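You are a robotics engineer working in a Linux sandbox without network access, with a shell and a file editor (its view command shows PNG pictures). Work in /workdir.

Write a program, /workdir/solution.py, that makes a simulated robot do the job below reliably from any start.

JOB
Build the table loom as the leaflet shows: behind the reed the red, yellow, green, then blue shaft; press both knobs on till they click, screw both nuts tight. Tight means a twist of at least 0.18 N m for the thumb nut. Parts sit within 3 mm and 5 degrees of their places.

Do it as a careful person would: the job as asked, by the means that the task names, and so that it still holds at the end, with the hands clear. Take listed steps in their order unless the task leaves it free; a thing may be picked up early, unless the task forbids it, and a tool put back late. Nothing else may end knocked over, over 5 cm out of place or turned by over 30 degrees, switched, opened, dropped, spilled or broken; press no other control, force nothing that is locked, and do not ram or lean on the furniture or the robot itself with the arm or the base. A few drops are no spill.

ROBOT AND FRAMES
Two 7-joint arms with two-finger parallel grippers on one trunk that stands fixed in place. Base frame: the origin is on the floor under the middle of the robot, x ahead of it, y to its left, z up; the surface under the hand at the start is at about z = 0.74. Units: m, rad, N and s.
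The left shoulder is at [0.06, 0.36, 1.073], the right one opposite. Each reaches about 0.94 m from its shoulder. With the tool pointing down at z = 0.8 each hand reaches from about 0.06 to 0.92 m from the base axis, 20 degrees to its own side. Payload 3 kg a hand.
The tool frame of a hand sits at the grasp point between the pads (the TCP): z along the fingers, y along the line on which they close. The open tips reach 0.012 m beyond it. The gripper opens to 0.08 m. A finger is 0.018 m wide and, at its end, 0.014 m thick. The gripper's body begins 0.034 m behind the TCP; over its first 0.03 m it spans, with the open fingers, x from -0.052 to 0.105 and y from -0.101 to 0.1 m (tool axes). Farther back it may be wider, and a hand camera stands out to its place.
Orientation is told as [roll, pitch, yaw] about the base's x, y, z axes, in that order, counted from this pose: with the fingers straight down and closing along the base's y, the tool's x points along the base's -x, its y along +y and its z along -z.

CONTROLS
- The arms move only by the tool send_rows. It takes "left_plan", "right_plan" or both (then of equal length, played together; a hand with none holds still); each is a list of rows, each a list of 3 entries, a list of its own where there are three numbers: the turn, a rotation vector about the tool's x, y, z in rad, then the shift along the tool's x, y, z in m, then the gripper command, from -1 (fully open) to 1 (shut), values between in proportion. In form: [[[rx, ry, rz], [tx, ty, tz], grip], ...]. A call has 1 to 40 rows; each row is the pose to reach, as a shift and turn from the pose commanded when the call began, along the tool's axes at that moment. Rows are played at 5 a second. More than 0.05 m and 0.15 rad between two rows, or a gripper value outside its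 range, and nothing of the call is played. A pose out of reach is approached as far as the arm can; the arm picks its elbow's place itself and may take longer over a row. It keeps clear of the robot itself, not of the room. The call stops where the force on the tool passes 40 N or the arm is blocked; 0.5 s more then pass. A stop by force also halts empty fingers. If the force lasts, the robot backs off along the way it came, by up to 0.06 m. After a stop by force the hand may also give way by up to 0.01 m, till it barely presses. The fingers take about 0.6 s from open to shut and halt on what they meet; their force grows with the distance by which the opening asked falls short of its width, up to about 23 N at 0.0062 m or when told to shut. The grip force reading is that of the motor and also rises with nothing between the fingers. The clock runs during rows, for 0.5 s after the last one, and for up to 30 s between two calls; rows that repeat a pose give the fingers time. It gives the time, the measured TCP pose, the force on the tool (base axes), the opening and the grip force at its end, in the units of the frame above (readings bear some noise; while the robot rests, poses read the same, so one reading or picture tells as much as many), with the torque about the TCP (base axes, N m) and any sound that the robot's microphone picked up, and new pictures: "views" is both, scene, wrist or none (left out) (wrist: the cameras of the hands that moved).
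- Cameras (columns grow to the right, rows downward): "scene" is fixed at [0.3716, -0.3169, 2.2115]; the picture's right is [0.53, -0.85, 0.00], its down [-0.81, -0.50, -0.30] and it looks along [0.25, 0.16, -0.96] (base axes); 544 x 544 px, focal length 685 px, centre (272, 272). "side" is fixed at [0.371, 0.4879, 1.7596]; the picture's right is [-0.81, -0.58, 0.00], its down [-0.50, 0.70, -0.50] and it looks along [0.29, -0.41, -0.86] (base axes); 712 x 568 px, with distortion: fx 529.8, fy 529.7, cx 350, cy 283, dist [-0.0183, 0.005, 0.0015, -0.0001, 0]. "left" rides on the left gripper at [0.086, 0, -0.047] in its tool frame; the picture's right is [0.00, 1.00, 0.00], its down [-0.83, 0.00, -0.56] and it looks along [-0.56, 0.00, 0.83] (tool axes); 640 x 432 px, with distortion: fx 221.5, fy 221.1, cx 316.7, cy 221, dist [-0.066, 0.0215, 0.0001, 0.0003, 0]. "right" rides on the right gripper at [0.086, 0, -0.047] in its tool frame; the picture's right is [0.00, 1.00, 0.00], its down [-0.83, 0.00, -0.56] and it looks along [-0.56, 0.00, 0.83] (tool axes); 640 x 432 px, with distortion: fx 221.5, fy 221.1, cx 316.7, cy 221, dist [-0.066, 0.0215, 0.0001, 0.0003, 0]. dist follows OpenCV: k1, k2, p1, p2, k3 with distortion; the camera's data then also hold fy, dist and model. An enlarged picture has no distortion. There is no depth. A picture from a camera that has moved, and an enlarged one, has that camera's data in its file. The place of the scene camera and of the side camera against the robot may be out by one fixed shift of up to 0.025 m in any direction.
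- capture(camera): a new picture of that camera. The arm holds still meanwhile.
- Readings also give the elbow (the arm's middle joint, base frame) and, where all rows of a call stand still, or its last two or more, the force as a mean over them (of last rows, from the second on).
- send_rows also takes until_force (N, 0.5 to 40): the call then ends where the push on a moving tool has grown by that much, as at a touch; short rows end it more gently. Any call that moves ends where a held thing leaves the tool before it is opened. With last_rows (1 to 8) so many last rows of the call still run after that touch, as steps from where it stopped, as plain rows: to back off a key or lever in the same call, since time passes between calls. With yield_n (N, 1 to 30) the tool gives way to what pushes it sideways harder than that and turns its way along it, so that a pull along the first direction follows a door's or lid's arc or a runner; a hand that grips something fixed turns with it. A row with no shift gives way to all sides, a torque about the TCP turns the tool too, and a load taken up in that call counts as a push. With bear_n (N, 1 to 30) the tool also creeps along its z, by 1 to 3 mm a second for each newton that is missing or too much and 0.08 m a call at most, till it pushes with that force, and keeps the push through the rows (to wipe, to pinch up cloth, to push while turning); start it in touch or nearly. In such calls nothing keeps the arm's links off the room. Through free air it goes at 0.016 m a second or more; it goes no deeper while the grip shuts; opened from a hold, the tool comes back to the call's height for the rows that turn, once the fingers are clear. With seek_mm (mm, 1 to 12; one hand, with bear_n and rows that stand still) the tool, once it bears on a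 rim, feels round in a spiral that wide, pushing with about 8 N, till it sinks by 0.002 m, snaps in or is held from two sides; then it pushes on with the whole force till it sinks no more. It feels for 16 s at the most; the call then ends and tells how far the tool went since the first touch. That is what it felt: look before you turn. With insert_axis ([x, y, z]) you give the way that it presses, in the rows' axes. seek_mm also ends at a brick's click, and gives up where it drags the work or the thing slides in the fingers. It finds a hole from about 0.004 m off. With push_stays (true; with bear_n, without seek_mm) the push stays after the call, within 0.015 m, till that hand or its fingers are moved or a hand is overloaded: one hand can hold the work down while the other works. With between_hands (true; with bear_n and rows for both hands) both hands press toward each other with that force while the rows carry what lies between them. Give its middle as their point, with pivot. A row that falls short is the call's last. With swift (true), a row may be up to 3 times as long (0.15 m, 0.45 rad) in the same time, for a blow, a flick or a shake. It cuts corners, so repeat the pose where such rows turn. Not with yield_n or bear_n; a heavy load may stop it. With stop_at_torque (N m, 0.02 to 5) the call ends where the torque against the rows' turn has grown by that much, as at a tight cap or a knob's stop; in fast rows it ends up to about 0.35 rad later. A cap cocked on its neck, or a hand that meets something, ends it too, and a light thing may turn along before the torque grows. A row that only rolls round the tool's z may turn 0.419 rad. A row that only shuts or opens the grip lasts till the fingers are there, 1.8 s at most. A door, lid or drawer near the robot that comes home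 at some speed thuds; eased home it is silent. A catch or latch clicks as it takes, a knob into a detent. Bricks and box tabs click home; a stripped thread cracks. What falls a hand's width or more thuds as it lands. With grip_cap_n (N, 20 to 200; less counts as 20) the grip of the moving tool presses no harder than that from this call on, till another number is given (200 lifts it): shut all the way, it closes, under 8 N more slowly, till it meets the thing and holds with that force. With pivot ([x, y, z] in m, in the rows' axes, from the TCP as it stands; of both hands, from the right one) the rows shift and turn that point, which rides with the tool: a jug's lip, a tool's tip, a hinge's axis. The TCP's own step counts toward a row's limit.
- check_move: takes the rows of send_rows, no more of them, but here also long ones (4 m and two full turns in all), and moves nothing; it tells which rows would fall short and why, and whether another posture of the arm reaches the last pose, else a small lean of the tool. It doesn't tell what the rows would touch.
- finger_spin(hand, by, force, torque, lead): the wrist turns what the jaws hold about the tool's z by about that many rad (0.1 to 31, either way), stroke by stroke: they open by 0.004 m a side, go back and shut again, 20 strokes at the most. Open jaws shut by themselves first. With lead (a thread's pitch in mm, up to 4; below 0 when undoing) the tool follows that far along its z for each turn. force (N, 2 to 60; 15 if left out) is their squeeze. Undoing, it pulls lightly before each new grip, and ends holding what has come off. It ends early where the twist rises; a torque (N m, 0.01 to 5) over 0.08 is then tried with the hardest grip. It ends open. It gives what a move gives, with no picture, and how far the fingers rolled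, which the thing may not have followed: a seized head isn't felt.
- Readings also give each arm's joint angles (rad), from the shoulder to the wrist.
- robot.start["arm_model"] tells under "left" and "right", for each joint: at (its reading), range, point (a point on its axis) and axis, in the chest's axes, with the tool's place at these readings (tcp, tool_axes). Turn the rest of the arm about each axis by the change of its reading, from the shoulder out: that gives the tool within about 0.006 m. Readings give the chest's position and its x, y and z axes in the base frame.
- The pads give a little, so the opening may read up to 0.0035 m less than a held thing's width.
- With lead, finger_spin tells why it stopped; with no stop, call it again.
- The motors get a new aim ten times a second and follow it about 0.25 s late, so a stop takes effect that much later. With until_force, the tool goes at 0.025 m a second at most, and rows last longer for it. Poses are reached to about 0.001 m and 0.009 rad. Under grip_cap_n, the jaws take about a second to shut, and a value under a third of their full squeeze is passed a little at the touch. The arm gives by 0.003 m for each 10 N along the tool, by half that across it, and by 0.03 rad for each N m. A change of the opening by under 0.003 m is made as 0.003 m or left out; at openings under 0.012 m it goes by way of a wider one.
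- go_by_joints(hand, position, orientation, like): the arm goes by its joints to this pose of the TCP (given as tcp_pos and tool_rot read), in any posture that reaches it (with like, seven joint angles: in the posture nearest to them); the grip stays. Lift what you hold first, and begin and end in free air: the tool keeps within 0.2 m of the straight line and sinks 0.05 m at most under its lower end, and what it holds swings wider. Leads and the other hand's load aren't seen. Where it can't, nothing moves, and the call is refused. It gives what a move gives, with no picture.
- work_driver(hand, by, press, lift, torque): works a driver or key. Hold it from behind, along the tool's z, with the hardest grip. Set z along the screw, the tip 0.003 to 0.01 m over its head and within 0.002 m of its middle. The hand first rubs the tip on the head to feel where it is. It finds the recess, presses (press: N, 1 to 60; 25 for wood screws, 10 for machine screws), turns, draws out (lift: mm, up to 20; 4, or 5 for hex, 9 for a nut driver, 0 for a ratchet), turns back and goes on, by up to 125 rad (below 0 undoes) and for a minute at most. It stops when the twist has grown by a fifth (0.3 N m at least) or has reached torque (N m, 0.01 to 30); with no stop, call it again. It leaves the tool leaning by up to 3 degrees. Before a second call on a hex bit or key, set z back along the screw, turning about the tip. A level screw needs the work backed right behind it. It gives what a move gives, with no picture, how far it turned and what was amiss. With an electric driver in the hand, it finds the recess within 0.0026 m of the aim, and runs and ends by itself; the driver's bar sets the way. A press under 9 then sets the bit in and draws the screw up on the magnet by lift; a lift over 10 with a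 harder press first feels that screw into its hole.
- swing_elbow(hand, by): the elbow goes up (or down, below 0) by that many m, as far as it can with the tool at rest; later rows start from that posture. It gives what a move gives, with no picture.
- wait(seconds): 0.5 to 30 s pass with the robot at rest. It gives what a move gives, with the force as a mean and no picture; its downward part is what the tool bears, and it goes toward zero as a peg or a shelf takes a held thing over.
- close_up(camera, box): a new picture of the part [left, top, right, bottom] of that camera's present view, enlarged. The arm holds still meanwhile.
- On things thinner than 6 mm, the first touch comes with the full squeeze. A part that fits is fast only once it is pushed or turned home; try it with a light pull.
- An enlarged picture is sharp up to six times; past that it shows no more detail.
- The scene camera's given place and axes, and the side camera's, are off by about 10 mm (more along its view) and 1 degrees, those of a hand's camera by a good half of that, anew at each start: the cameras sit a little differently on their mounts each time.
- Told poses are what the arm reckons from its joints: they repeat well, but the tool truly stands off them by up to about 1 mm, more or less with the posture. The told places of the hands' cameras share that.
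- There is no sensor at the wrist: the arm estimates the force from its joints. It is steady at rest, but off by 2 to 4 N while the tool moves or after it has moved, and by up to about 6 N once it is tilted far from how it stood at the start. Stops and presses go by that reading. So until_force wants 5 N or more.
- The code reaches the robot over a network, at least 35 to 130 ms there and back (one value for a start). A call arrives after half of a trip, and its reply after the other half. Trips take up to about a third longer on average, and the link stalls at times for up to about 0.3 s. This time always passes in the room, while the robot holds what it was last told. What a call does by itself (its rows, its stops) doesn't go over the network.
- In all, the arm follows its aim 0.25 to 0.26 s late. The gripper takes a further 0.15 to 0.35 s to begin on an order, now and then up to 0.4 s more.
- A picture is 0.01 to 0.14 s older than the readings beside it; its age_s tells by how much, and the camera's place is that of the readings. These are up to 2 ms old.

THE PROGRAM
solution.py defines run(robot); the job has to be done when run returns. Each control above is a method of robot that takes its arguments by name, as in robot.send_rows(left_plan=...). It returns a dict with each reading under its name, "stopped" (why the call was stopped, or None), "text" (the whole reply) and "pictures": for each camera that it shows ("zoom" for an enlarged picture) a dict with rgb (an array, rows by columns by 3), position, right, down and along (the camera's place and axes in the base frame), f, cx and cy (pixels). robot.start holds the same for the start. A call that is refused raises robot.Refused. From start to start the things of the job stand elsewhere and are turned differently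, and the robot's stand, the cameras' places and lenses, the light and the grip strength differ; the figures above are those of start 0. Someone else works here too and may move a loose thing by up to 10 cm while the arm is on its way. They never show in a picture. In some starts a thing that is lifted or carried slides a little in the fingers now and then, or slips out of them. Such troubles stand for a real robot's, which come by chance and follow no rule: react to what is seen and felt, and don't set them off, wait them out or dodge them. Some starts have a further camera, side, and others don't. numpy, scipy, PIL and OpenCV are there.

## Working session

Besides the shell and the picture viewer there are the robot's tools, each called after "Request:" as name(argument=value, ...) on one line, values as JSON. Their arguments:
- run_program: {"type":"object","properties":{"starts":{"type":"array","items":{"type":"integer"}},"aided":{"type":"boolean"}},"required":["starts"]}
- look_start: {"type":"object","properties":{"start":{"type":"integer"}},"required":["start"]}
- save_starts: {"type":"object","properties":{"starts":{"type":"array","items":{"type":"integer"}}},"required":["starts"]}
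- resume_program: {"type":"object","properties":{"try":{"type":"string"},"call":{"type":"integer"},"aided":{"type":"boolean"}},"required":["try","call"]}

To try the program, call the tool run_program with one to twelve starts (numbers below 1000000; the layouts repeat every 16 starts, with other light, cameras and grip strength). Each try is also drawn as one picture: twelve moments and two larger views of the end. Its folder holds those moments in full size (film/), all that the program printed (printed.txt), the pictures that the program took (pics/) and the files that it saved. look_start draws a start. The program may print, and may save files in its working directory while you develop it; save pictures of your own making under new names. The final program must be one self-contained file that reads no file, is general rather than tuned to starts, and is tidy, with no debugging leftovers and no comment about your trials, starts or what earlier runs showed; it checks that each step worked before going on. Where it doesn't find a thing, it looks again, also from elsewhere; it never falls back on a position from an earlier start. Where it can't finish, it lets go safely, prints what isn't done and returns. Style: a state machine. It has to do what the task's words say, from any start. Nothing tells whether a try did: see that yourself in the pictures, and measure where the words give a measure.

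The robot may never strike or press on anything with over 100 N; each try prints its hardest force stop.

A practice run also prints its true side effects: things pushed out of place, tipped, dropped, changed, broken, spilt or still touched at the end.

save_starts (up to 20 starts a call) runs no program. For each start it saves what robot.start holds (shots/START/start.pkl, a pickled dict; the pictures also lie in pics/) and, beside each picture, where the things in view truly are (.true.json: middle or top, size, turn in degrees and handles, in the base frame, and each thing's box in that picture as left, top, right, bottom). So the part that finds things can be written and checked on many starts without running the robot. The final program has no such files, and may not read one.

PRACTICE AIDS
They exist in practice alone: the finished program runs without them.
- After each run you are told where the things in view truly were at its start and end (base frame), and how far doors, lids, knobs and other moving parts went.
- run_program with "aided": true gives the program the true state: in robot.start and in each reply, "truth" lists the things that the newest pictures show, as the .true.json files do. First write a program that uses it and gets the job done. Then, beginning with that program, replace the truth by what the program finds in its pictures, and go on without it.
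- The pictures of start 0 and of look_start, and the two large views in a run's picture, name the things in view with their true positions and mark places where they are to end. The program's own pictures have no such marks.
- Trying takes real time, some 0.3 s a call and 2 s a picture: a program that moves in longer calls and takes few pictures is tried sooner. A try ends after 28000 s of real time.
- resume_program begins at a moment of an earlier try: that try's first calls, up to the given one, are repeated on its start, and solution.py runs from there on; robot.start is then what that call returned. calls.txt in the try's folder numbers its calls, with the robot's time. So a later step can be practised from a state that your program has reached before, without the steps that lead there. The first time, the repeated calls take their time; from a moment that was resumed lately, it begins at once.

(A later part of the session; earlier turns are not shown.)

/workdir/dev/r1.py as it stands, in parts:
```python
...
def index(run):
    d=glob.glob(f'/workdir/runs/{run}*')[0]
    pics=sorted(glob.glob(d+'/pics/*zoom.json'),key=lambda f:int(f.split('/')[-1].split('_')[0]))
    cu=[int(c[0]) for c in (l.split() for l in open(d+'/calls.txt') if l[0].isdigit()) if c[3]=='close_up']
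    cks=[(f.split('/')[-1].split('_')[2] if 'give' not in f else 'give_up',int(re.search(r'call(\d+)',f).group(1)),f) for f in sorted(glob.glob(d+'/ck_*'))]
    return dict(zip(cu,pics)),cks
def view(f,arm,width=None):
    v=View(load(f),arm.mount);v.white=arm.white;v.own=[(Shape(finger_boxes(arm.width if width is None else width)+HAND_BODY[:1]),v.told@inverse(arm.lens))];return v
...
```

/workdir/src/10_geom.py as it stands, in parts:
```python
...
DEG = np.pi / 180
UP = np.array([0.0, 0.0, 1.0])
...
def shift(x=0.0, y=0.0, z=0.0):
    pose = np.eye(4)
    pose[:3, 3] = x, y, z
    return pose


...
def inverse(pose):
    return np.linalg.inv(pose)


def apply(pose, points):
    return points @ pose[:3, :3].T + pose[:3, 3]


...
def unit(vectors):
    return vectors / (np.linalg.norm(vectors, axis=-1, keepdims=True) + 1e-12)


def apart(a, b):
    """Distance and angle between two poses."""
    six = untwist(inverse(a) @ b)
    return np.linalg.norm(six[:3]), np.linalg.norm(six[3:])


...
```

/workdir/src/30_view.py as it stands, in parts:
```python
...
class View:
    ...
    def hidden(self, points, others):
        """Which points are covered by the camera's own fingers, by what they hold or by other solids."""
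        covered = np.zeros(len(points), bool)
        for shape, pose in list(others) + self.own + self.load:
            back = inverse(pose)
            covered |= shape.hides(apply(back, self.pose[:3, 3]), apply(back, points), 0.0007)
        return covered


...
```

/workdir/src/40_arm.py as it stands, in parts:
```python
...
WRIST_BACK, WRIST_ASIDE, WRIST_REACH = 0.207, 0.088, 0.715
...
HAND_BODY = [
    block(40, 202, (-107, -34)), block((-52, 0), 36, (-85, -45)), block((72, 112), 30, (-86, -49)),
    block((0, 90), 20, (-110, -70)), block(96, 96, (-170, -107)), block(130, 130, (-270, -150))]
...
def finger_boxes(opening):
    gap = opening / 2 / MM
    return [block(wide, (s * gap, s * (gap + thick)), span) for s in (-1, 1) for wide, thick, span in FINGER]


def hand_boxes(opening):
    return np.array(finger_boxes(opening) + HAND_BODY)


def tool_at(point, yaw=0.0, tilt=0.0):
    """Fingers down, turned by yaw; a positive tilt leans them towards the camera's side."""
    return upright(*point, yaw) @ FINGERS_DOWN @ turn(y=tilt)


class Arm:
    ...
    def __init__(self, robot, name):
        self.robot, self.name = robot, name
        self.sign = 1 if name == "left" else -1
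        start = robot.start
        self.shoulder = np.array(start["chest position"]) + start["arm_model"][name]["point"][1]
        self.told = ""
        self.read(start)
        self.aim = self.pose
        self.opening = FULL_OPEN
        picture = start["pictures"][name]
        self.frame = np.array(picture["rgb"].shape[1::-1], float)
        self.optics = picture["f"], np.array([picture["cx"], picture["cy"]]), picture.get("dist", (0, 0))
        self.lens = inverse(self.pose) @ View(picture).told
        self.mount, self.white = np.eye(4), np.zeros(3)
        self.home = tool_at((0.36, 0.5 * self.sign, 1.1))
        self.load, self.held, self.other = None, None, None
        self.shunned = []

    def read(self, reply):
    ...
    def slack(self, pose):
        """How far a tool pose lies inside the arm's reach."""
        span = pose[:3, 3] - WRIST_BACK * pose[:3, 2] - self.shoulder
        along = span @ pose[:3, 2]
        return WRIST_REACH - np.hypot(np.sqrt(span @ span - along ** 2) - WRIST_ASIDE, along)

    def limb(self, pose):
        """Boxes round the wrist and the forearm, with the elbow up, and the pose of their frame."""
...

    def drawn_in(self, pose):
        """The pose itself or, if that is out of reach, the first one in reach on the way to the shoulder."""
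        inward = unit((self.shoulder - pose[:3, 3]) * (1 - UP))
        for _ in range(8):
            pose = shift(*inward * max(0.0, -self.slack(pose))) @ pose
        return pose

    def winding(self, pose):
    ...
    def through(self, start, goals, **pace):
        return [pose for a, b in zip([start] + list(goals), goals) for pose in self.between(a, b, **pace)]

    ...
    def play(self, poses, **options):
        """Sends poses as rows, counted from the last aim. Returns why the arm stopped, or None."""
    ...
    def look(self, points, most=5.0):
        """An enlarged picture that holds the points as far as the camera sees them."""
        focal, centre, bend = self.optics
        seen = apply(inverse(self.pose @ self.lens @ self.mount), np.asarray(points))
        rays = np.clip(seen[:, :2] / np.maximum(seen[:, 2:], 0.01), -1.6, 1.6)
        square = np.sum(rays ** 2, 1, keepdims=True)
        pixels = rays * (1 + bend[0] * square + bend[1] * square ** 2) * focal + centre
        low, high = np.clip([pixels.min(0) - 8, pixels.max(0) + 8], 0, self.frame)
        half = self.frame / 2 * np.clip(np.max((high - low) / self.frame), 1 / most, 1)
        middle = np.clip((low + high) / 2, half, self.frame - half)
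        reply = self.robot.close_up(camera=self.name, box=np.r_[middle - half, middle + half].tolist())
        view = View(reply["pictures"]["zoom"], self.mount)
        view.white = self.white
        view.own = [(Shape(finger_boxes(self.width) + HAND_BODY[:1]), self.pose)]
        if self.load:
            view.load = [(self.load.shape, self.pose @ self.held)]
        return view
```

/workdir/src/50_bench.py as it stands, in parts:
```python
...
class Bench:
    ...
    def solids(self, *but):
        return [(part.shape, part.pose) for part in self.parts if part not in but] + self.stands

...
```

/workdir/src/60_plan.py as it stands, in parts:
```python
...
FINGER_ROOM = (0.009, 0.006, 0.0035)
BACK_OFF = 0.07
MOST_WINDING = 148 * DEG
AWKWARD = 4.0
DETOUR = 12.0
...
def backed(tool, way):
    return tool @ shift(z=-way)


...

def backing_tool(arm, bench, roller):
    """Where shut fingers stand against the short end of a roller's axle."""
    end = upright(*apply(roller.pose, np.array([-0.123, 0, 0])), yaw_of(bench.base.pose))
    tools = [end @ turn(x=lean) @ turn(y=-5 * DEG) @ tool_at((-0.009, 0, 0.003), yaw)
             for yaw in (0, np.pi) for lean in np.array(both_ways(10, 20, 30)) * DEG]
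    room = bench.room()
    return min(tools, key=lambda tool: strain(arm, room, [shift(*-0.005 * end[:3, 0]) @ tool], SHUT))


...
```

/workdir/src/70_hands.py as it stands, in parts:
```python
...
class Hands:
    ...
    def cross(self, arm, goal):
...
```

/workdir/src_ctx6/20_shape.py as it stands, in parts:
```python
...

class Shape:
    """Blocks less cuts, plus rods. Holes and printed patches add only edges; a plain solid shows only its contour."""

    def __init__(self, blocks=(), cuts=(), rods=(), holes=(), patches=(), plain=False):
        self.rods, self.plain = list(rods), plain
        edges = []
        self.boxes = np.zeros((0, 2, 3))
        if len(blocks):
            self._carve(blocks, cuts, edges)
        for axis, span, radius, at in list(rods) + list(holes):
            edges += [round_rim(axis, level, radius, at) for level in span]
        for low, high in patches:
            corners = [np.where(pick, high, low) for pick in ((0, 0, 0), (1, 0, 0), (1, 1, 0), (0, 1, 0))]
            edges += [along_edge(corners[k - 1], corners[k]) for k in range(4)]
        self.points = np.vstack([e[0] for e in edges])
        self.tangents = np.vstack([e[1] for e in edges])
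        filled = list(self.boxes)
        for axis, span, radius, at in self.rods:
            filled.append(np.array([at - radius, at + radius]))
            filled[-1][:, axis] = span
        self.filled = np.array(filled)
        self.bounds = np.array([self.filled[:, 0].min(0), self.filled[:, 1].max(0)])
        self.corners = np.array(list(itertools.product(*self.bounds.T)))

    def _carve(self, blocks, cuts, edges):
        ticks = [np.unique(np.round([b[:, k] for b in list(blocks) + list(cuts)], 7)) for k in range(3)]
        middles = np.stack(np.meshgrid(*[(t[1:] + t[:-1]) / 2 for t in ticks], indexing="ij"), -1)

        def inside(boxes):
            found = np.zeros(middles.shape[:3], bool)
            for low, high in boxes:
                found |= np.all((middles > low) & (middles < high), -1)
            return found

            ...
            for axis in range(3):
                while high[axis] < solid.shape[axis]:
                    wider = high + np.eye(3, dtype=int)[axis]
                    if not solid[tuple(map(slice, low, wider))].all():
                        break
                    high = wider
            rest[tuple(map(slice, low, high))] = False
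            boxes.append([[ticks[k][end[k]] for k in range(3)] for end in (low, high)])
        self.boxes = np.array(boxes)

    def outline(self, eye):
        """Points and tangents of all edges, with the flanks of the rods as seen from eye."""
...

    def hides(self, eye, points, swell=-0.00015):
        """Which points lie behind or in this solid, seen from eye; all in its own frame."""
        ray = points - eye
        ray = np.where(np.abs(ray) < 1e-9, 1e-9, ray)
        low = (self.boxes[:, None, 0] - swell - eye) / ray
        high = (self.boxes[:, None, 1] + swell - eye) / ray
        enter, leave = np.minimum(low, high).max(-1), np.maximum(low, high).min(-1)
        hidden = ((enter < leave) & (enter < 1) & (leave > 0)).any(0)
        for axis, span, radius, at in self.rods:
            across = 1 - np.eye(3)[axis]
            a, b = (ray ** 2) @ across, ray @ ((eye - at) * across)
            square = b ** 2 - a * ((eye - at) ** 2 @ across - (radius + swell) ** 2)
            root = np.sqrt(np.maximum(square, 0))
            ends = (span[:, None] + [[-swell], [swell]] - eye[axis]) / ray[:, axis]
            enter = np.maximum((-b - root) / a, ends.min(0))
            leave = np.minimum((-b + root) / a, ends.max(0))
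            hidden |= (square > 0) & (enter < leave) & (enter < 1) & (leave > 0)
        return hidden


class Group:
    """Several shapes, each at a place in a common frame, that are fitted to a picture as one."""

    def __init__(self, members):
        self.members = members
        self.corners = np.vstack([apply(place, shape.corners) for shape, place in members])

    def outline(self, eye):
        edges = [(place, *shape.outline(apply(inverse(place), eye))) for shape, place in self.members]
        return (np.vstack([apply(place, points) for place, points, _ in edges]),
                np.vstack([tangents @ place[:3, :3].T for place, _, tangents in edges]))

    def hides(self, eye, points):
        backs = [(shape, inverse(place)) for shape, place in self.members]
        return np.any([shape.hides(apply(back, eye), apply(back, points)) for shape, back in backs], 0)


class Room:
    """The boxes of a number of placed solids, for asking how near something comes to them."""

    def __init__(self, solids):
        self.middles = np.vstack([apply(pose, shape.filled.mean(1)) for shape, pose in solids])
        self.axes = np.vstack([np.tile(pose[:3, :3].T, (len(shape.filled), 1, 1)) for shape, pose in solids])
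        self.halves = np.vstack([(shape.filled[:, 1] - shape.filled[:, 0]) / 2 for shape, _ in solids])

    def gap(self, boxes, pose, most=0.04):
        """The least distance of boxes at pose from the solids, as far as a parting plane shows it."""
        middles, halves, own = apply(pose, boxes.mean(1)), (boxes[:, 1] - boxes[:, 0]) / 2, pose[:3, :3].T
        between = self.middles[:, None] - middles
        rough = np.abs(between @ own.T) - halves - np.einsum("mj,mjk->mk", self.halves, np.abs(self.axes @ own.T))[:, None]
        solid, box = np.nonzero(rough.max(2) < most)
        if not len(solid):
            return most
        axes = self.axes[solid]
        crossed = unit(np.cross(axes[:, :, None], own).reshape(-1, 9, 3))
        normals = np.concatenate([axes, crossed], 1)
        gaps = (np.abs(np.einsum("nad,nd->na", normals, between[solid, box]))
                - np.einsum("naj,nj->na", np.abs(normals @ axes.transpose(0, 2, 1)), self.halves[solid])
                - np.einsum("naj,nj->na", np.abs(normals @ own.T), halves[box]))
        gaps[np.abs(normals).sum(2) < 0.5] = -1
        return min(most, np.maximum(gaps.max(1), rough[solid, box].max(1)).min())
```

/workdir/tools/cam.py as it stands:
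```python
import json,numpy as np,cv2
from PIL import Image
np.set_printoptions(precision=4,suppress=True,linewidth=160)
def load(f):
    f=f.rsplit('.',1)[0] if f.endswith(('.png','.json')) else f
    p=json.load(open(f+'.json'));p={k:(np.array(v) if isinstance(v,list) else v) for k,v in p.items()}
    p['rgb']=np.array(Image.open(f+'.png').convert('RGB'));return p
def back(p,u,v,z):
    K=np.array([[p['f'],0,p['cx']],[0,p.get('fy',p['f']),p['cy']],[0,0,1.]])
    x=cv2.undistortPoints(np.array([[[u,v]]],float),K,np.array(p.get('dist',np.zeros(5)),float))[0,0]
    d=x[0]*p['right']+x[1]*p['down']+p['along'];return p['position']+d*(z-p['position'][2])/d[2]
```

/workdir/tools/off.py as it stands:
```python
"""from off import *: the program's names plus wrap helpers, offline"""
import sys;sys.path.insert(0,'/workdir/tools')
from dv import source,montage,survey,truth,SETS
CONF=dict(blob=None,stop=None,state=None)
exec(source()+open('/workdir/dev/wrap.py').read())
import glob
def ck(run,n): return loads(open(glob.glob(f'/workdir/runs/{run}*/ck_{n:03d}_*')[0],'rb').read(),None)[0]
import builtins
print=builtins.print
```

```bash
cd /workdir && cat dev/wrap.py tools/build.py dev/x_slip.py dev/l1.py; ls runs | tail -20
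```

```text
import pickle,base64,io,sys,time,traceback,types
from PIL import Image
np.set_printoptions(precision=1,suppress=True,linewidth=200)
class Proxy:
    def __init__(s,robot): s.r=robot;s.calls=0;s.start=robot.start;s.Refused=robot.Refused;s.t=0;s.last=None
    def __getattr__(s,n):
        f=getattr(s.r,n)
        def g(**k):
            s.calls+=1;r=f(**k);s.t=r.get('t',s.t);s.last=r
            if n!='check_move':
                odd=[l for l in r['text'].split(chr(10)) if l and not l.startswith(('t:','left','right','chest','zoom','stopped'))]
                odd=[l for l in odd if not l.startswith(('fingers rolled','strokes','stops so far'))]
                if r.get('stopped') and 'as much as was asked' not in r['stopped']: odd.append(r['stopped'])
                if odd and n!='close_up': print('   TEXT',n,odd)
            return r
        return g
class Pk(pickle.Pickler):
    def persistent_id(s,o):
        if isinstance(o,Proxy): return 'robot'
        if isinstance(o,type) and o.__name__ in globals() and globals()[o.__name__] is o and o.__module__==Builder.__module__: return 'c:'+o.__name__
        if isinstance(o,Grasp): return 's:GRASPS:'+[n for n in GRASPS if GRASPS[n] is o][0]
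        if isinstance(o,Kind): return 'k:'+[n for n in KINDS if KINDS[n] is o][0]
        if isinstance(o,Shape):
            for d in ('SHAPES','STANDS'):
                for n,v in globals()[d].items():
                    if v is o: return 's:%s:%s'%(d,n)
class Un(pickle.Unpickler):
    def persistent_load(s,p):
        if p=='robot': return s.robot
        p=p.split(':')
        return globals()[p[1]] if p[0]=='c' else KINDS[p[1]] if p[0]=='k' else globals()[p[1]][p[2]]
def dumps(o):
    import zlib;b=io.BytesIO();Pk(b).dump(o);return zlib.compress(b.getvalue())
def loads(b,robot):
    import zlib;u=Un(io.BytesIO(zlib.decompress(b)));u.robot=robot;return u.load()
def six(p): return untwist(p)*1e3
def overlay(views,solids,name):
    tiles=[]
    for v in views:
        img=np.ascontiguousarray(v.rgb.astype(np.uint8))
        for k,(shape,pose) in enumerate(solids):
            if v.load and v.load[0][0] is shape and apart(v.load[0][1],pose)[0]<.005: v=copy.copy(v);v.load=[]
            S=Sight(v,shape,pose,0.002,solids[:k]+solids[k+1:]);L=inverse(v.pose)@pose
            if not S.count: continue
            S.choose(L,0.0003)
            for p,o in zip(v.pixel(apply(L,S.points)),S.agreement(L)): cv2.circle(img,tuple(int(round(a*16)) for a in p),10,(0,255,0) if o else (255,0,0),-1,shift=4)
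        tiles.append(cv2.resize(img,(640,432)) if img.shape[:2]!=(432,640) else img)
    while len(tiles)>3 and len(tiles)%3: tiles.append(tiles[0]*0)
    Image.fromarray(np.vstack([np.hstack(tiles[k:k+3]) for k in range(0,len(tiles),3)])).save('ov_%s.jpg'%name,quality=90)
def note(tag,*a):
    a=list(a);out=[]
    if len(a)>=2 and isinstance(a[-2],list) and a[-2] and isinstance(a[-2][0],View):
        overlay(a[-2],a[-1],'%03d_%s'%(P.calls,tag));a=a[:-2]
    for x in a:
        if isinstance(x,np.ndarray) and x.shape==(4,4): x=six(x)
        out.append('%.2f'%x if isinstance(x,float) else str(x))
    print('  ',tag,*out)
class Stop(BaseException): pass
_print=print
def print(*a,**k):
    with open('log.txt','a') as f: _print(*a,file=f)
    if not CONF.get('quiet') or not str(a[0]).startswith(('  ','[')): _print(*a)
def run(robot):
    global P
    P=Proxy(robot);T0=time.time();n=0;state='survey'
    if CONF['blob']:
        b,state,n,P.calls=loads(base64.b64decode(CONF['blob']),P);state=CONF['state'] or state
        fresh={s.name:s for step in leaflet() for s in step}
        for step in b.steps:
            for s in step:
                for k,v in fresh[s.name].__dict__.items():
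                    if k!='part' and (k in('pose','depth','drop') or not hasattr(s,k)): setattr(s,k,v)
    else: b=Builder(P)
    seen={};count=[n];stop=(CONF['stop'] or '').split(':')
    def hook(name):
        f=getattr(Builder,name)
        def g(self):
            seen[name]=seen.get(name,0)+1;count[0]+=1
            open('ck_%03d_%s_call%d.pkl'%(count[0],name,P.calls),'wb').write(dumps((self,name,count[0]-1,P.calls)))
            if name==stop[0] and seen[name]>=int((stop+['1'])[1]): print('STOP at',count[0],name,'call',P.calls);raise Stop
            m=self.move
            print('[%d] %s c%d t%.0f'%(count[0],name,P.calls,P.t),(m.seat.name if m.seat else 'park '+m.part.name)+' '+m.arm.name[0] if m and name=='sight' else '')
            return f(self)
        setattr(Builder,name,g)
    for name in 'survey search choose sight take draw carry park aim insert screw tighten brace align press release check recheck inspect recover give_up'.split():
        if not hasattr(Builder,name): setattr(Builder,name,lambda s:'done')
        hook(name)
    try: b.run(state)
    except Stop: pass
    open('log_end.txt','w').write('real %.0f cpu %.0f'%(time.time()-T0,time.process_time()))
"""build.py [final] | [dev] [resume=RUNDIR:N] [stop=STATE[:count]] [x=dev/file.py] [state=NAME] [pics]"""
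import sys,glob,base64,pickle,os
os.chdir('/workdir')
src=''.join(open(f).read() for f in sorted(glob.glob('src/*.py')))
args=dict((a.split('=',1)+[''])[:2] for a in sys.argv[1:])
if 'final' in args:
    import re;src=re.sub(r'(?m)^ *note\(.*\n','',src)
    open('solution.py','w').write(src.rstrip()+'\n');sys.exit()
conf=dict(stop=args.get('stop'),state=args.get('state'),quiet='loud' not in args,blob=None)
if 'resume' in args:
    d,n=args['resume'].split(':');d=glob.glob(f'runs/{d}*')[0]
    f=glob.glob(f'{d}/ck_{int(n):03d}_*.pkl')[0];conf['blob']=base64.b64encode(open(f,'rb').read()).decode()
    print('resume',os.path.basename(d),os.path.basename(f))
src+='\n\nCONF=%r\n'%conf+open('dev/wrap.py').read()
if 'x' in args: src+='\n'+open(args['x']).read()
open('solution.py','w').write(src)
_search=Builder.search
def _s(self):
    part=self.lost
    if sum('is in sight' in s for s in self.setbacks)>=1: raise Stop
    if part and part is not self.bench.base and self.setbacks:
        views=self.look_around(part.pose[:3,3])
        open('drop_%03d.pkl'%P.calls,'wb').write(dumps((part.name,self.bench.parts.index(part),part.pose,views,self.bench,P.last.get('truth'))))
        note('around',views,[(part.shape,part.pose)])
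    return _search(self)
Builder.search=_s
"""compact story of runs: l1.py runs..."""
import sys,re,glob
for run in sys.argv[1:]:
  for d in sorted(glob.glob('/workdir/runs/'+run+'*')):
    print('==',d[-13:]);line='';st=''
    for l in open(d+'/log.txt'):
        m=re.match(r'\[(\d+)\] (\w+) c(\d+) t(\d+) ?(.*)',l)
        if m:
            st=m[2]
            if st=='sight': print(line[:420]);line='[%s c%s] %s:'%(m[1],m[3],m[5])
            elif st in('insert','press'): line+=' '+st[0].upper()
            elif st in('aim','align','recheck','search','recover'): line+=' '+st[:3]
        elif l.startswith('   held'):
            w=l.replace('[',' ').replace(']',' ').split()
            if len(w)>=8:
                v=list(map(float,w[1:8]))
                if abs(v[1])>1.2 or abs(v[3])>1.5 or abs(v[4])>12 or abs(v[5])>20 or v[0]<.6: line+=' (%.2f x%.1f z%.1f r%.0f p%.0f)'%(v[0],v[1],v[3],v[4],v[5])
        elif l.startswith('Setback'): line+=' !'+l[9:].strip()
    print(line[:420])
031_start1
032_start1
033_start1
034_start1
035_start1000
035_start1001
035_start1002
035_start1003
037_start1003
038_start1003
039_start1002
040_start1004
041_start1005
042_start1005
043_start1006
043_start1007
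044_start1008
044_start1009
044_start1010
044_start1011
```

```bash
cd /workdir; cat dev/r1.py dev/f4.py | head -150
```

```text
"""regression of merits (stock, sight, examine) on recorded runs: r1.py runs..."""
import sys;sys.path.insert(0,'/workdir/tools')
import off
from off import *
from cam import load
import json,re
def index(run):
    d=glob.glob(f'/workdir/runs/{run}*')[0]
    pics=sorted(glob.glob(d+'/pics/*zoom.json'),key=lambda f:int(f.split('/')[-1].split('_')[0]))
    cu=[int(c[0]) for c in (l.split() for l in open(d+'/calls.txt') if l[0].isdigit()) if c[3]=='close_up']
    cks=[(f.split('/')[-1].split('_')[2] if 'give' not in f else 'give_up',int(re.search(r'call(\d+)',f).group(1)),f) for f in sorted(glob.glob(d+'/ck_*'))]
    return dict(zip(cu,pics)),cks
def view(f,arm,width=None):
    v=View(load(f),arm.mount);v.white=arm.white;v.own=[(Shape(finger_boxes(arm.width if width is None else width)+HAND_BODY[:1]),v.told@inverse(arm.lens))];return v
def get(f): return loads(open(f,'rb').read(),None)[0]
if __name__=='__main__':
  for run in sys.argv[1:]:
    pics,cks=index(run)
    b=get(cks[1][2]);B=b.bench
    fs=[pics[c] for c in sorted(pics) if c<=cks[1][1]][12:]
    vs=[view(f,b.arms[int(load(f)['position'][1]<0)]) for f in fs]
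    line=[];known=[(B.base.shape,B.base.pose)];N=Bench(B.bounds,B.base.pose)
    for name in N.lacking():
        c=candidates(vs,KINDS[name],B.bounds,N.solids())
        tr=[m for m,p in c if any(apart(p,q.pose)[0]<.006 for q in B.named(name))];fa=[m for m,p in c if not any(apart(p,q.pose)[0]<.02 for q in B.named(name))]
        line.append('%s %s/%.2f'%(name[:4],','.join('%.2f'%m for m in tr[:KINDS[name].count]),max(fa+[0])))
        for q in B.named(name): N.add(name,q.pose)
    print(run,' '.join(line))
    S=[];E=[]
    for (s,c0,f0),(s1,c1,f1) in zip(cks,cks[1:]):
        if s=='sight' and s1=='take':
            b=get(f0);m=b.move;vs=[view(pics[c],m.arm,m.opening) for c in sorted(pics) if c0<c<=c1]
            p,mer=locate(vs,m.part.kind,m.part.pose,b.bench.solids(m.part));q=get(f1).move.part.pose
            S.append('%s%.2f(%.1f)'%(m.part.name[:2],mer,apart(p,q)[0]*1e3))
        if s=='check' and s1=='choose':
            b=get(f0);m=b.move;vs=[view(pics[c],m.arm) for c in sorted(pics) if c0<c<=c1][:3]
            out=[];off.note=lambda *a:out.append(a)
            p,h=b.examine(vs,m.part);E.append('%s%.2f%s'%(m.part.name[:2],out[0][2],'' if h else '!'))
    print('  sight',*S);print('  exam',*E)
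"""benchmark of feel variants on aim views"""
import sys;sys.path.insert(0,'/workdir/tools')
import off
from off import *
from cam import load
import json,re,pickle
def cases(runs):
  for run in runs:
    d=glob.glob(f'/workdir/runs/{run}*')[0]
    pics=[f for f in sorted(glob.glob(d+'/pics/*zoom.json'),key=lambda f:int(f.split('/')[-1].split('_')[0]))]
    cks=sorted(glob.glob(d+'/ck_*'))
    cu=[int(c[0]) for c in (l.split() for l in open(d+'/calls.txt') if l[0].isdigit()) if c[3]=='close_up']
    for a,bb in zip(cks,cks[1:]):
        if '_aim_' not in a or '_insert_' not in bb: continue
        c0,c1=[int(re.search(r'call(\d+)',x).group(1)) for x in (a,bb)]
        b=loads(open(bb,'rb').read(),None)[0];arm=b.move.arm;part=arm.load
        sel=[pics[k] for k,c in enumerate(cu) if c0<c<=c1]
        vs=[]
        for f in sel[:-1]:
            v=View(load(f),arm.mount);v.pose=arm.lens@arm.mount;v.own=[(Shape(finger_boxes(arm.width)+HAND_BODY[:1]),np.eye(4))];vs.append(v)
        if len(vs)>=6: yield run,c0,part,arm.held,vs
def share5(sights, place, numbers):
    agreed, counts = np.zeros((2, 6))
    for k, sight in enumerate(sights):
        if sight.count:
            axis=np.abs(sight.tangents).argmax(1)
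            group = 2*axis+((sight.points[:,0]>0)&(axis>0))
            agreed += np.bincount(group, sight.agreement(place(numbers, k)), 6)
            counts += np.bincount(group, minlength=6)
    return float(np.sum(agreed / (counts + 4)) / max(np.sum(counts / (counts + 4)), 1.5))
share3=off.agreed_share
def variant(views,part,held,margin,brk,plays=(0.0005,0.003,0.009)):
    best=(None,-1);pivot=inverse(held)[:3,3]
    for play in plays:
        spread = np.array([play, 0.0003, play, 0.002, 10 * play, 0.003])
        fit = settle(views, part.shape, held, spread, (), pivot)
        best = fit if fit[1] > best[1] + margin else best
        if best[1]>brk: break
    return best
rng=np.random.default_rng(0);res={}
for run,c0,part,held,vs in cases(sys.argv[1:]):
    off.agreed_share=share5
    thin=part.grasp.width<.01;piv=inverse(held)[:3,3]
    ref=settle(vs,part.shape,held,np.array([.001,.0003,.001,.06 if thin else .002,.01,.003]),(),piv)[0]
    ref,m=variant(vs,part,ref,.01,2,(0.0005,.002,.004))
    for trial in range(4):
        s=(0.3,1,1,2.5)[trial]
        st=ref@shift(*piv)@twist(np.array([rng.normal()*.001,0,rng.normal()*.0015,0,rng.normal()*.015,0])*s)@shift(*-piv)
        for name,sh,views,mg,brk in (('old',share3,vs[1:2],.08,.85),('wide5',share5,vs[1:2],.03,2),('zoom3',share3,vs[1:4],.08,.85),('zoom5',share5,vs[1:4],.03,2),('zoom5b',share5,vs[1:4],.01,2)):
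            off.agreed_share=sh
            f,mm=variant(views,part,st,mg,brk)
            ends=part.shape.bounds*(1,0,0)
            e=np.abs(apply(inverse(ref)@f,ends)-ends).max(0)*1e3
            res.setdefault((part.kind.form,name),[]).append(e)
for k in sorted(res):
    e=np.array(res[k]);print(k,len(e),'x med %.2f 90%% %.2f max %.1f | z med %.2f 90%% %.2f max %.1f'%(*np.percentile(e[:,0],[50,90,100]),*np.percentile(e[:,2],[50,90,100])))
```

```bash
cd /workdir && OMP_NUM_THREADS=1 python3 dev/l1.py 044_start1008 044_start1009 044_start1010 043_start1006 | cut -c1-330
```

```text
== 044_start1008

[3 c46] park base l: sea
[8 c66] left side l: aim I
[16 c106] right side l: aim I aim I
[26 c172] cloth roller r: aim I
[34 c213] warp roller r: aim I
[42 c254] cloth knob l: ali P
[50 c288] warp knob l: ali (0.98 x-1.6 z1.0 r0 p2) P
[58 c317] front beam l: aim (0.90 x9.7 z-0.0 r0 p-4) I (0.99 x1.5 z-0.2 r0 p0) aim I (0.92 x5.7 z0.1 r0 p0) I I I aim I (0.95 x-2.3 z0.5 r-0 p2) I I I aim I I I I aim (0.95 x11.5 z0.3 r0 p-4) I (0.99 x-2.4 z-0.3 r-0 p13) I (0.99 x-6.0 z-0.2 r-0 p-0) I I aim I I I I aim I I (0.96 x-0.1 z0.3 r-0 p-22) I I aim I I I I aim (0.95 x1.
[132 c1089] front beam l: aim I (0.98 x-10.6 z0.2 r-0 p0) aim I I I I aim I I (0.96 x-2.0 z-0.5 r-0 p-25) I I aim I I I I aim I I I I aim I I (0.94 x1.6 z-0.3 r0 p-33) I I (0.99 x0.7 z-0.2 r-0 p-22) aim I I I I aim I I I I aim I I I I !the front beam does not go in rec aim I aim I I I I aim I I I I (1.00 x0.5 z-0.2 r-0 p-22) aim
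[267 c2538] front beam l: aim (1.00 x-7.6 z-0.1 r-0 p0) I aim I I I I aim I I (0.94 x2.3 z0.1 r0 p-33) I I (1.00 x-1.6 z-0.2 r0 p-17) aim I I I I aim I I I I aim I I I I aim I I I I (0.98 x-0.0 z0.5 r-0 p37) aim I (0.91 x2.6 z0.5 r0 p-22) I (0.94 x1.4 z-0.4 r-0 p-37) I (0.97 x-1.4 z-0.2 r0 p-34) I aim (0.99 x-1.4 z-0.6 r-0 p1) I
[395 c3936] front beam l: aim (0.97 x-2.9 z0.0 r0 p4) (0.99 x-8.0 z-0.7 r-0 p-5) I aim I (0.99 x-1.6 z-0.4 r-0 p-1) I I I aim (1.00 x1.4 z-0.3 r-0 p1) I I I I aim I I I I aim I I I I aim I I (0.98 x0.4 z-0.5 r-0 p-30) I (0.97 x-0.5 z-0.5 r0 p-41) I aim I I I I aim I (1.00 x-0.4 z0.4 r0 p31) I I I aim I I I I !the front beam does
== 044_start1009

[3 c46] park knob l:
[8 c60] park knob l: (0.95 x-0.7 z-4.1 r-0 p10)
[13 c72] park base l: sea
[18 c92] right side l: aim I aim I
[28 c158] left side l: !the side has slipped out of the fingers rec sea
[35 c182] left side l: aim I aim I
[45 c245] cloth roller r: aim I
[53 c285] warp roller r: aim I
[61 c326] warp knob r: ali P
[69 c360] cloth knob r: ali P
[77 c391] back beam l: aim (0.99 x1.5 z-0.6 r0 p-8) I aim (0.97 x7.4 z-0.3 r0 p3) I I I I aim I I I I aim I I I (0.98 x-0.3 z-0.8 r-0 p29) I (0.94 x-0.2 z-1.1 r0 p26) aim I (0.95 x2.5 z-0.0 r0 p1) I I (0.86 x4.7 z-1.5 r-0 p45) I aim I (0.78 x2.0 z-0.2 r-0 p-2) I I (0.85 x4.4 z-0.9 r0 p24) I (0.90 x4.5 z0.2 r-0 p2) aim I (0.87 x-
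[212 c1840] back beam l: !the beam is not where it was rec sea
[217 c1861] back beam l: aim I
[225 c1900] front beam l: aim I
[233 c1941] left post r: aim I
[241 c1983] right post r: aim (0.91 x-1.2 z-0.2 r1 p32) I (0.98 x-0.3 z-0.3 r0 p-24) (0.96 x-5.3 z-2.6 r0 p48)
[249 c2024] red shaft r: aim I (0.92 x-1.5 z-0.5 r-0 p9)
[257 c2067] yellow shaft r: aim I
[265 c2107] green shaft r: aim I
[273 c2147] blue shaft r: aim I
[281 c2189] castle top l: aim I
[289 c2232] right nut r: !the nut is not where it was rec sea
[294 c2251] right nut l: aim I
[306 c2285] left nut l: aim I
[317 c2314] reed r: aim (0.95 x-2.5 z-4.6 r32 p2) (0.99 x1.8 z-0.1 r3 p5) I aim I I I
[329 c2390] reed cap l: aim (0.96 x0.3 z-1.8 r-0 p-4) I aim I
== 044_start1010

[3 c48] park base r: sea
[8 c66] park base r: sea
[13 c84] right side l: aim I aim I
[23 c152] left side l: aim I
[31 c195] warp roller r: aim I
[39 c240] cloth roller r: aim I
[47 c279] warp knob r: ali P
[55 c310] cloth knob r: ali P
[63 c341] back beam r: aim I
[71 c382] front beam l: aim I (0.94 x0.7 z-0.4 r-0 p-34) aim (0.98 x4.9 z-0.8 r-0 p0) I I I I aim I I I I aim I I I I (0.99 x1.3 z-0.1 r0 p-6) aim I I I I aim I I I I aim I (1.00 x0.2 z0.7 r0 p22) I (1.00 x0.5 z-0.1 r-0 p-29) I I aim I I (0.99 x-0.1 z0.8 r-0 p34) I (1.00 x1.9 z0.7 r0 p41) I (1.00 x0.7 z0.4 r-0 p33) aim I (0.93 x
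[125 c933] left post r: aim I
[133 c975] right post r: aim I
[141 c1016] red shaft r: aim I (0.91 x-2.2 z1.0 r-0 p4)
[149 c1056] yellow shaft r: aim (0.61 x-3.2 z-11.3 r58 p16) (0.71 x6.9 z10.5 r-13 p-10) I (0.83 x-8.5 z1.8 r4 p35) aim (0.79 x-5.4 z-2.2 r7 p7) I (0.47 x0.4 z0.1 r-2 p-1) I (0.43 x-0.2 z-0.0 r0 p-0) (0.31 x7.2 z1.6 r0 p-46) I (0.44 x8.4 z-0.9 r1 p-133) (0.35 x3.9 z0.3 r-1 p-23) I (0.37 x2.8 z2.6 r-1 p-22) (0.35 x6.4 z0.8 r0 p-44
[250 c2100] green shaft r: aim I (1.00 x-4.9 z0.4 r-0 p30)
[258 c2139] blue shaft r: aim I (0.83 x-3.4 z0.6 r0 p6)
[266 c2178] castle top l: aim I
[274 c2218] left nut l: aim I (0.58 x0.1 z0.1 r0 p0) aim (0.62 x1.6 z0.0 r-0 p-0) I
[288 c2261] park nut l:
[293 c2273] right nut r: aim I
[309 c2318] reed r: aim (0.94 x-0.2 z-1.8 r20 p5) (0.89 x-0.6 z0.3 r34 p1) I aim I I I I aim (0.98 x0.3 z-0.0 r-33 p2) I
[324 c2432] reed cap l: aim I aim I I (0.99 x-0.3 z0.3 r-0 p54) I (0.99 x0.5 z0.2 r0 p-43) I aim I I I I aim I I I
== 043_start1006

[3 c48] park knob l:
[8 c61] park base l: sea
[13 c79] right side l: aim I aim I
[23 c134] left side l: aim I (0.85 x1.5 z-0.9 r0 p-19) aim (0.92 x1.6 z0.7 r0 p-15) I
[33 c190] cloth roller r: aim I
[41 c224] warp roller r: aim I (0.89 x1.3 z0.0 r-0 p-2)
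[49 c255] warp knob r: ali P
[57 c289] cloth knob r: !the knob is not between the fingers rec sea
[63 c313] cloth knob r: ali P
[71 c346] back beam l: aim I
[79 c380] front beam l: aim I
[87 c411] left post r: aim I
[95 c445] right post r: aim I
[103 c478] red shaft r: aim I
[111 c511] yellow shaft r: aim I (1.00 x-1.9 z-0.2 r0 p14)
[119 c545] green shaft r: aim I (0.94 x-2.3 z-0.1 r0 p18)
[127 c578] blue shaft r: aim I (0.97 x-2.7 z1.0 r-0 p8)
[135 c609] castle top l: aim I
[143 c644] right nut l: aim (0.95 x0.7 z-1.9 r0 p0) I
[158 c683] park nut l:
[163 c695] left nut l: aim I
[175 c727] reed r: aim (0.92 x0.3 z-2.2 r-0 p5) I aim I I I I aim I I !the right hand has run into something rec
[190 c821] reed r: !the reed is not where it was rec sea !no reed is in sight rec sea
```

```bash
cd /workdir && cp -r src src_ctx9 && python3 - <<'EOF'
import re
def sub(path, old, new, count=1):
    s=open(path).read()
    assert s.count(old)>=1, (path, old)
    open(path,'w').write(s.replace(old,new,count))

# ---- Solid
s=open('src/20_shape.py').read()
i=s.index('    def hides(self, eye, points, swell'); j=s.index('class Group:')
hides=s[i:j].rstrip()+'\n'
s=s[:i].rstrip()+'\n\n\n'+s[j:]
solid='''class Solid:
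    """Boxes and rods that take up room and cover what is behind them."""

    def __init__(self, boxes, rods=()):
        self.boxes, self.rods = np.reshape(boxes, (-1, 2, 3)), list(rods)
        filled = list(self.boxes)
        for axis, span, radius, at in self.rods:
            filled.append(np.array([at - radius, at + radius]))
            filled[-1][:, axis] = span
        self.filled = np.array(filled)

'''+hides+'\n\n'
s=s.replace('class Shape:\n',solid+'class Shape(Solid):\n')
old=s[s.index('        self.rods, self.plain = list(rods), plain'):s.index('        for axis, span, radius, at in list(rods) + list(holes):')]
s=s.replace(old,'''        edges = []
        super().__init__(self._carve(blocks, cuts, edges) if len(blocks) else [], rods)
''')
old=s[s.index('        filled = list(self.boxes)',s.index('class Shape(Solid)')):s.index('        self.bounds = np.array([self.filled')]
k=s.index('class Shape(Solid)')
s=s[:k]+s[k:].replace(old,'        self.plain = plain\n')
s=s.replace('''    def _carve(self, blocks, cuts, edges):
''','''    @staticmethod
    def _carve(blocks, cuts, edges):
        """Returns boxes that fill the blocks less the cuts, and adds their creases to edges."""
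''').replace('        self.boxes = np.array(boxes)\n','        return boxes\n')
open('src/20_shape.py','w').write(s)

# ---- arm
sub('src/40_arm.py','''        self.shunned = []
''','''        self.shunned, self.watching = [], False
''')
sub('src/40_arm.py','''    def drawn_in(self, pose):
        """The pose itself or, if that is out of reach, the first one in reach on the way to the shoulder."""
        inward = unit((self.shoulder - pose[:3, 3]) * (1 - UP))
        for _ in range(8):
            pose = shift(*inward * max(0.0, -self.slack(pose))) @ pose
        return pose
''','''    def bulk(self, pose):
        """The hand at a pose, with wrist and forearm, as placed solids."""
        boxes, frame = self.limb(pose)
        return [(Solid(hand_boxes(self.width)), pose), (Solid(boxes), frame)]

    def drawn_in(self, pose, spare=0.0):
        """The first pose, on the way from this one to the shoulder, that is in reach with so much to spare."""
        inward = unit((self.shoulder - pose[:3, 3]) * (1 - UP))
        for _ in range(8):
            pose = shift(*inward * max(0.0, spare - self.slack(pose))) @ pose
        return pose
''')
sub('src/40_arm.py','''        self.aim = self.pose
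        poses = self.through(self.pose, goals, step=step)
        stopped = self.play(poses + poses[-1:], **options)
        if not stopped and 0.002 < apart(self.pose, goals[-1])[0] < 0.03:
            self.aim = self.pose
            stopped = self.play([goals[-1]] * 2, **options)
        return stopped
''','''        self.aim, goal = self.pose, goals[-1]
        way = [self.drawn_in(pose) for pose in self.through(self.pose, goals, step=step)[:-1]]
        stopped = self.play(self.through(self.pose, way + [goal, goal], step=0.049, swing=0.145), **options)
        if not stopped and 0.002 < apart(self.pose, goal)[0] < 0.03:
            self.aim = self.pose
            stopped = self.play(self.through(self.pose, [goal, goal]), **options)
        return stopped
''')
sub('src/40_arm.py','''        view.white = self.white
        view.own = [(Shape(finger_boxes(self.width) + HAND_BODY[:1]), self.pose)]
        if self.load:
            view.load = [(self.load.shape, self.pose @ self.held)]
        return view
''','''        self.pose, view.white = view.told @ inverse(self.lens), self.white
        view.own = [(Solid(finger_boxes(self.width) + HAND_BODY[:1]), self.pose)] + self.other.bulk(self.other.pose)
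        view.load = [(arm.load.shape, arm.pose @ arm.held) for arm in (self, self.other) if arm.load]
        return view
''')

# ---- plan
sub('src/60_plan.py','''def backing_tool(arm, bench, roller):''','''def lookout(arm, bench, part, goal, tools):
    """A pose, clear of the other hand at tools, from which a camera best sees the ends of a part at goal; or None."""
    shape, best = part.shape, (0, None)
    worker = [solid for tool in tools for solid in arm.other.bulk(tool)]
    room, near = bench.room(part), Room(worker)
    covers = bench.solids(part) + worker[:2]
    for azimuth, height in itertools.product(np.arange(35, 100, 15) * DEG, (0.15, 0.28)):
        tool = tool_at((0, 0, 0), -arm.sign * azimuth, -25 * DEG)
        eye = apply(goal, shape.bounds.mean(0)) + 0.38 * tool[:3, 0] * (1 - UP) / np.cos(25 * DEG) + height * UP
        tool = shift(*eye - (tool @ arm.lens)[:3, 3]) @ tool
        own = arm.bulk(tool)
        if backed(tool, WRIST_BACK)[0, 3] < 0.2 or arm.slack(tool) < SPARE_REACH:
            continue
        if any(room.gap(solid.boxes, at) < 0.04 or near.gap(solid.boxes, at, 0.08) < 0.08 for solid, at in own):
            continue
        local = apply(inverse(goal), eye)
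        points, tangents = shape.outline(local)
        seen = ~shape.hides(local, points) & ~covered(eye, apply(goal, points), covers)
        worth = seen * unit(np.cross(tangents, points - local))[:, 0] ** 2
        best = max(best, (sum(np.sqrt(worth[side * points[:, 0] > 0].sum()) for side in (-1, 1)), tool), key=first)
    return best[1]


def backing_tool(arm, bench, roller):''')
sub('src/60_plan.py','''BACK_OFF = 0.07
''','''BACK_OFF = 0.07
SPARE_REACH = 0.02
''')
sub('src/20_shape.py','''class Room:''','''def covered(eye, points, solids):
    """Which points lie behind any of the placed solids, or next to their outlines, seen from eye."""
    hidden = np.zeros(len(points), bool)
    for shape, pose in solids:
        back = inverse(pose)
        hidden |= shape.hides(apply(back, eye), apply(back, points), 0.0007)
    return hidden


class Room:''')
sub('src/30_view.py','''        """Which points are covered by the camera's own fingers, by what they hold or by other solids."""
        covered = np.zeros(len(points), bool)
        for shape, pose in list(others) + self.own + self.load:
            back = inverse(pose)
            covered |= shape.hides(apply(back, self.pose[:3, 3]), apply(back, points), 0.0007)
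        return covered
''','''        """Which points are covered by the hands, by what they hold or by other solids."""
        return covered(self.pose[:3, 3], points, list(others) + self.own + self.load)
''')
EOF
grep -n "covered" src/*.py
```

```text
src/20_shape.py:151:def covered(eye, points, solids):
src/30_view.py:36:        """Which points are covered by the hands, by what they hold or by other solids."""
src/30_view.py:37:        return covered(self.pose[:3, 3], points, list(others) + self.own + self.load)
src/35_find.py:75:    """The picture laid on a level plane; rows run along x and columns along y. Also tells what is covered."""
src/35_find.py:86:        table, covered = plan_view(view, table, bounds, z, grain)
src/35_find.py:87:        maps.append((table > 0) & covered)
src/35_find.py:93:    tone, covered = plan_view(view, view.tone, wide, kind.rest + kind.height)
src/35_find.py:94:    paint = np.minimum(1.6 * likeness(view, kind.paint, tone ** 2 - 8), 1) * covered * room - 0.5 * ~room
src/35_find.py:96:    slopes = np.stack(np.gradient(tone, axis=(0, 1)), -1) * covered[..., None, None]
src/35_find.py:134:    """The colours that a view shows at points on the level of a part's top face; covered ones are left out."""
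src/35_find.py:224:    rgb, covered = plan_view(view, view.rgb, [below + (0.03, -0.45), below + (0.45, 0.45)], TABLE_Z, 0.01)
src/35_find.py:225:    found = colours(rgb[covered])
src/50_bench.py:137:        covered = np.zeros(self.free.shape, np.uint8)
src/50_bench.py:140:            cv2.fillConvexPoly(covered, hull, 1)
src/50_bench.py:141:            cv2.polylines(covered, [hull], True, 1, 1 + 2 * int(margin / GRAIN))
src/50_bench.py:142:        return covered > 0
src/60_plan.py:236:        seen = ~shape.hides(local, points) & ~covered(eye, apply(goal, points), covers)
```

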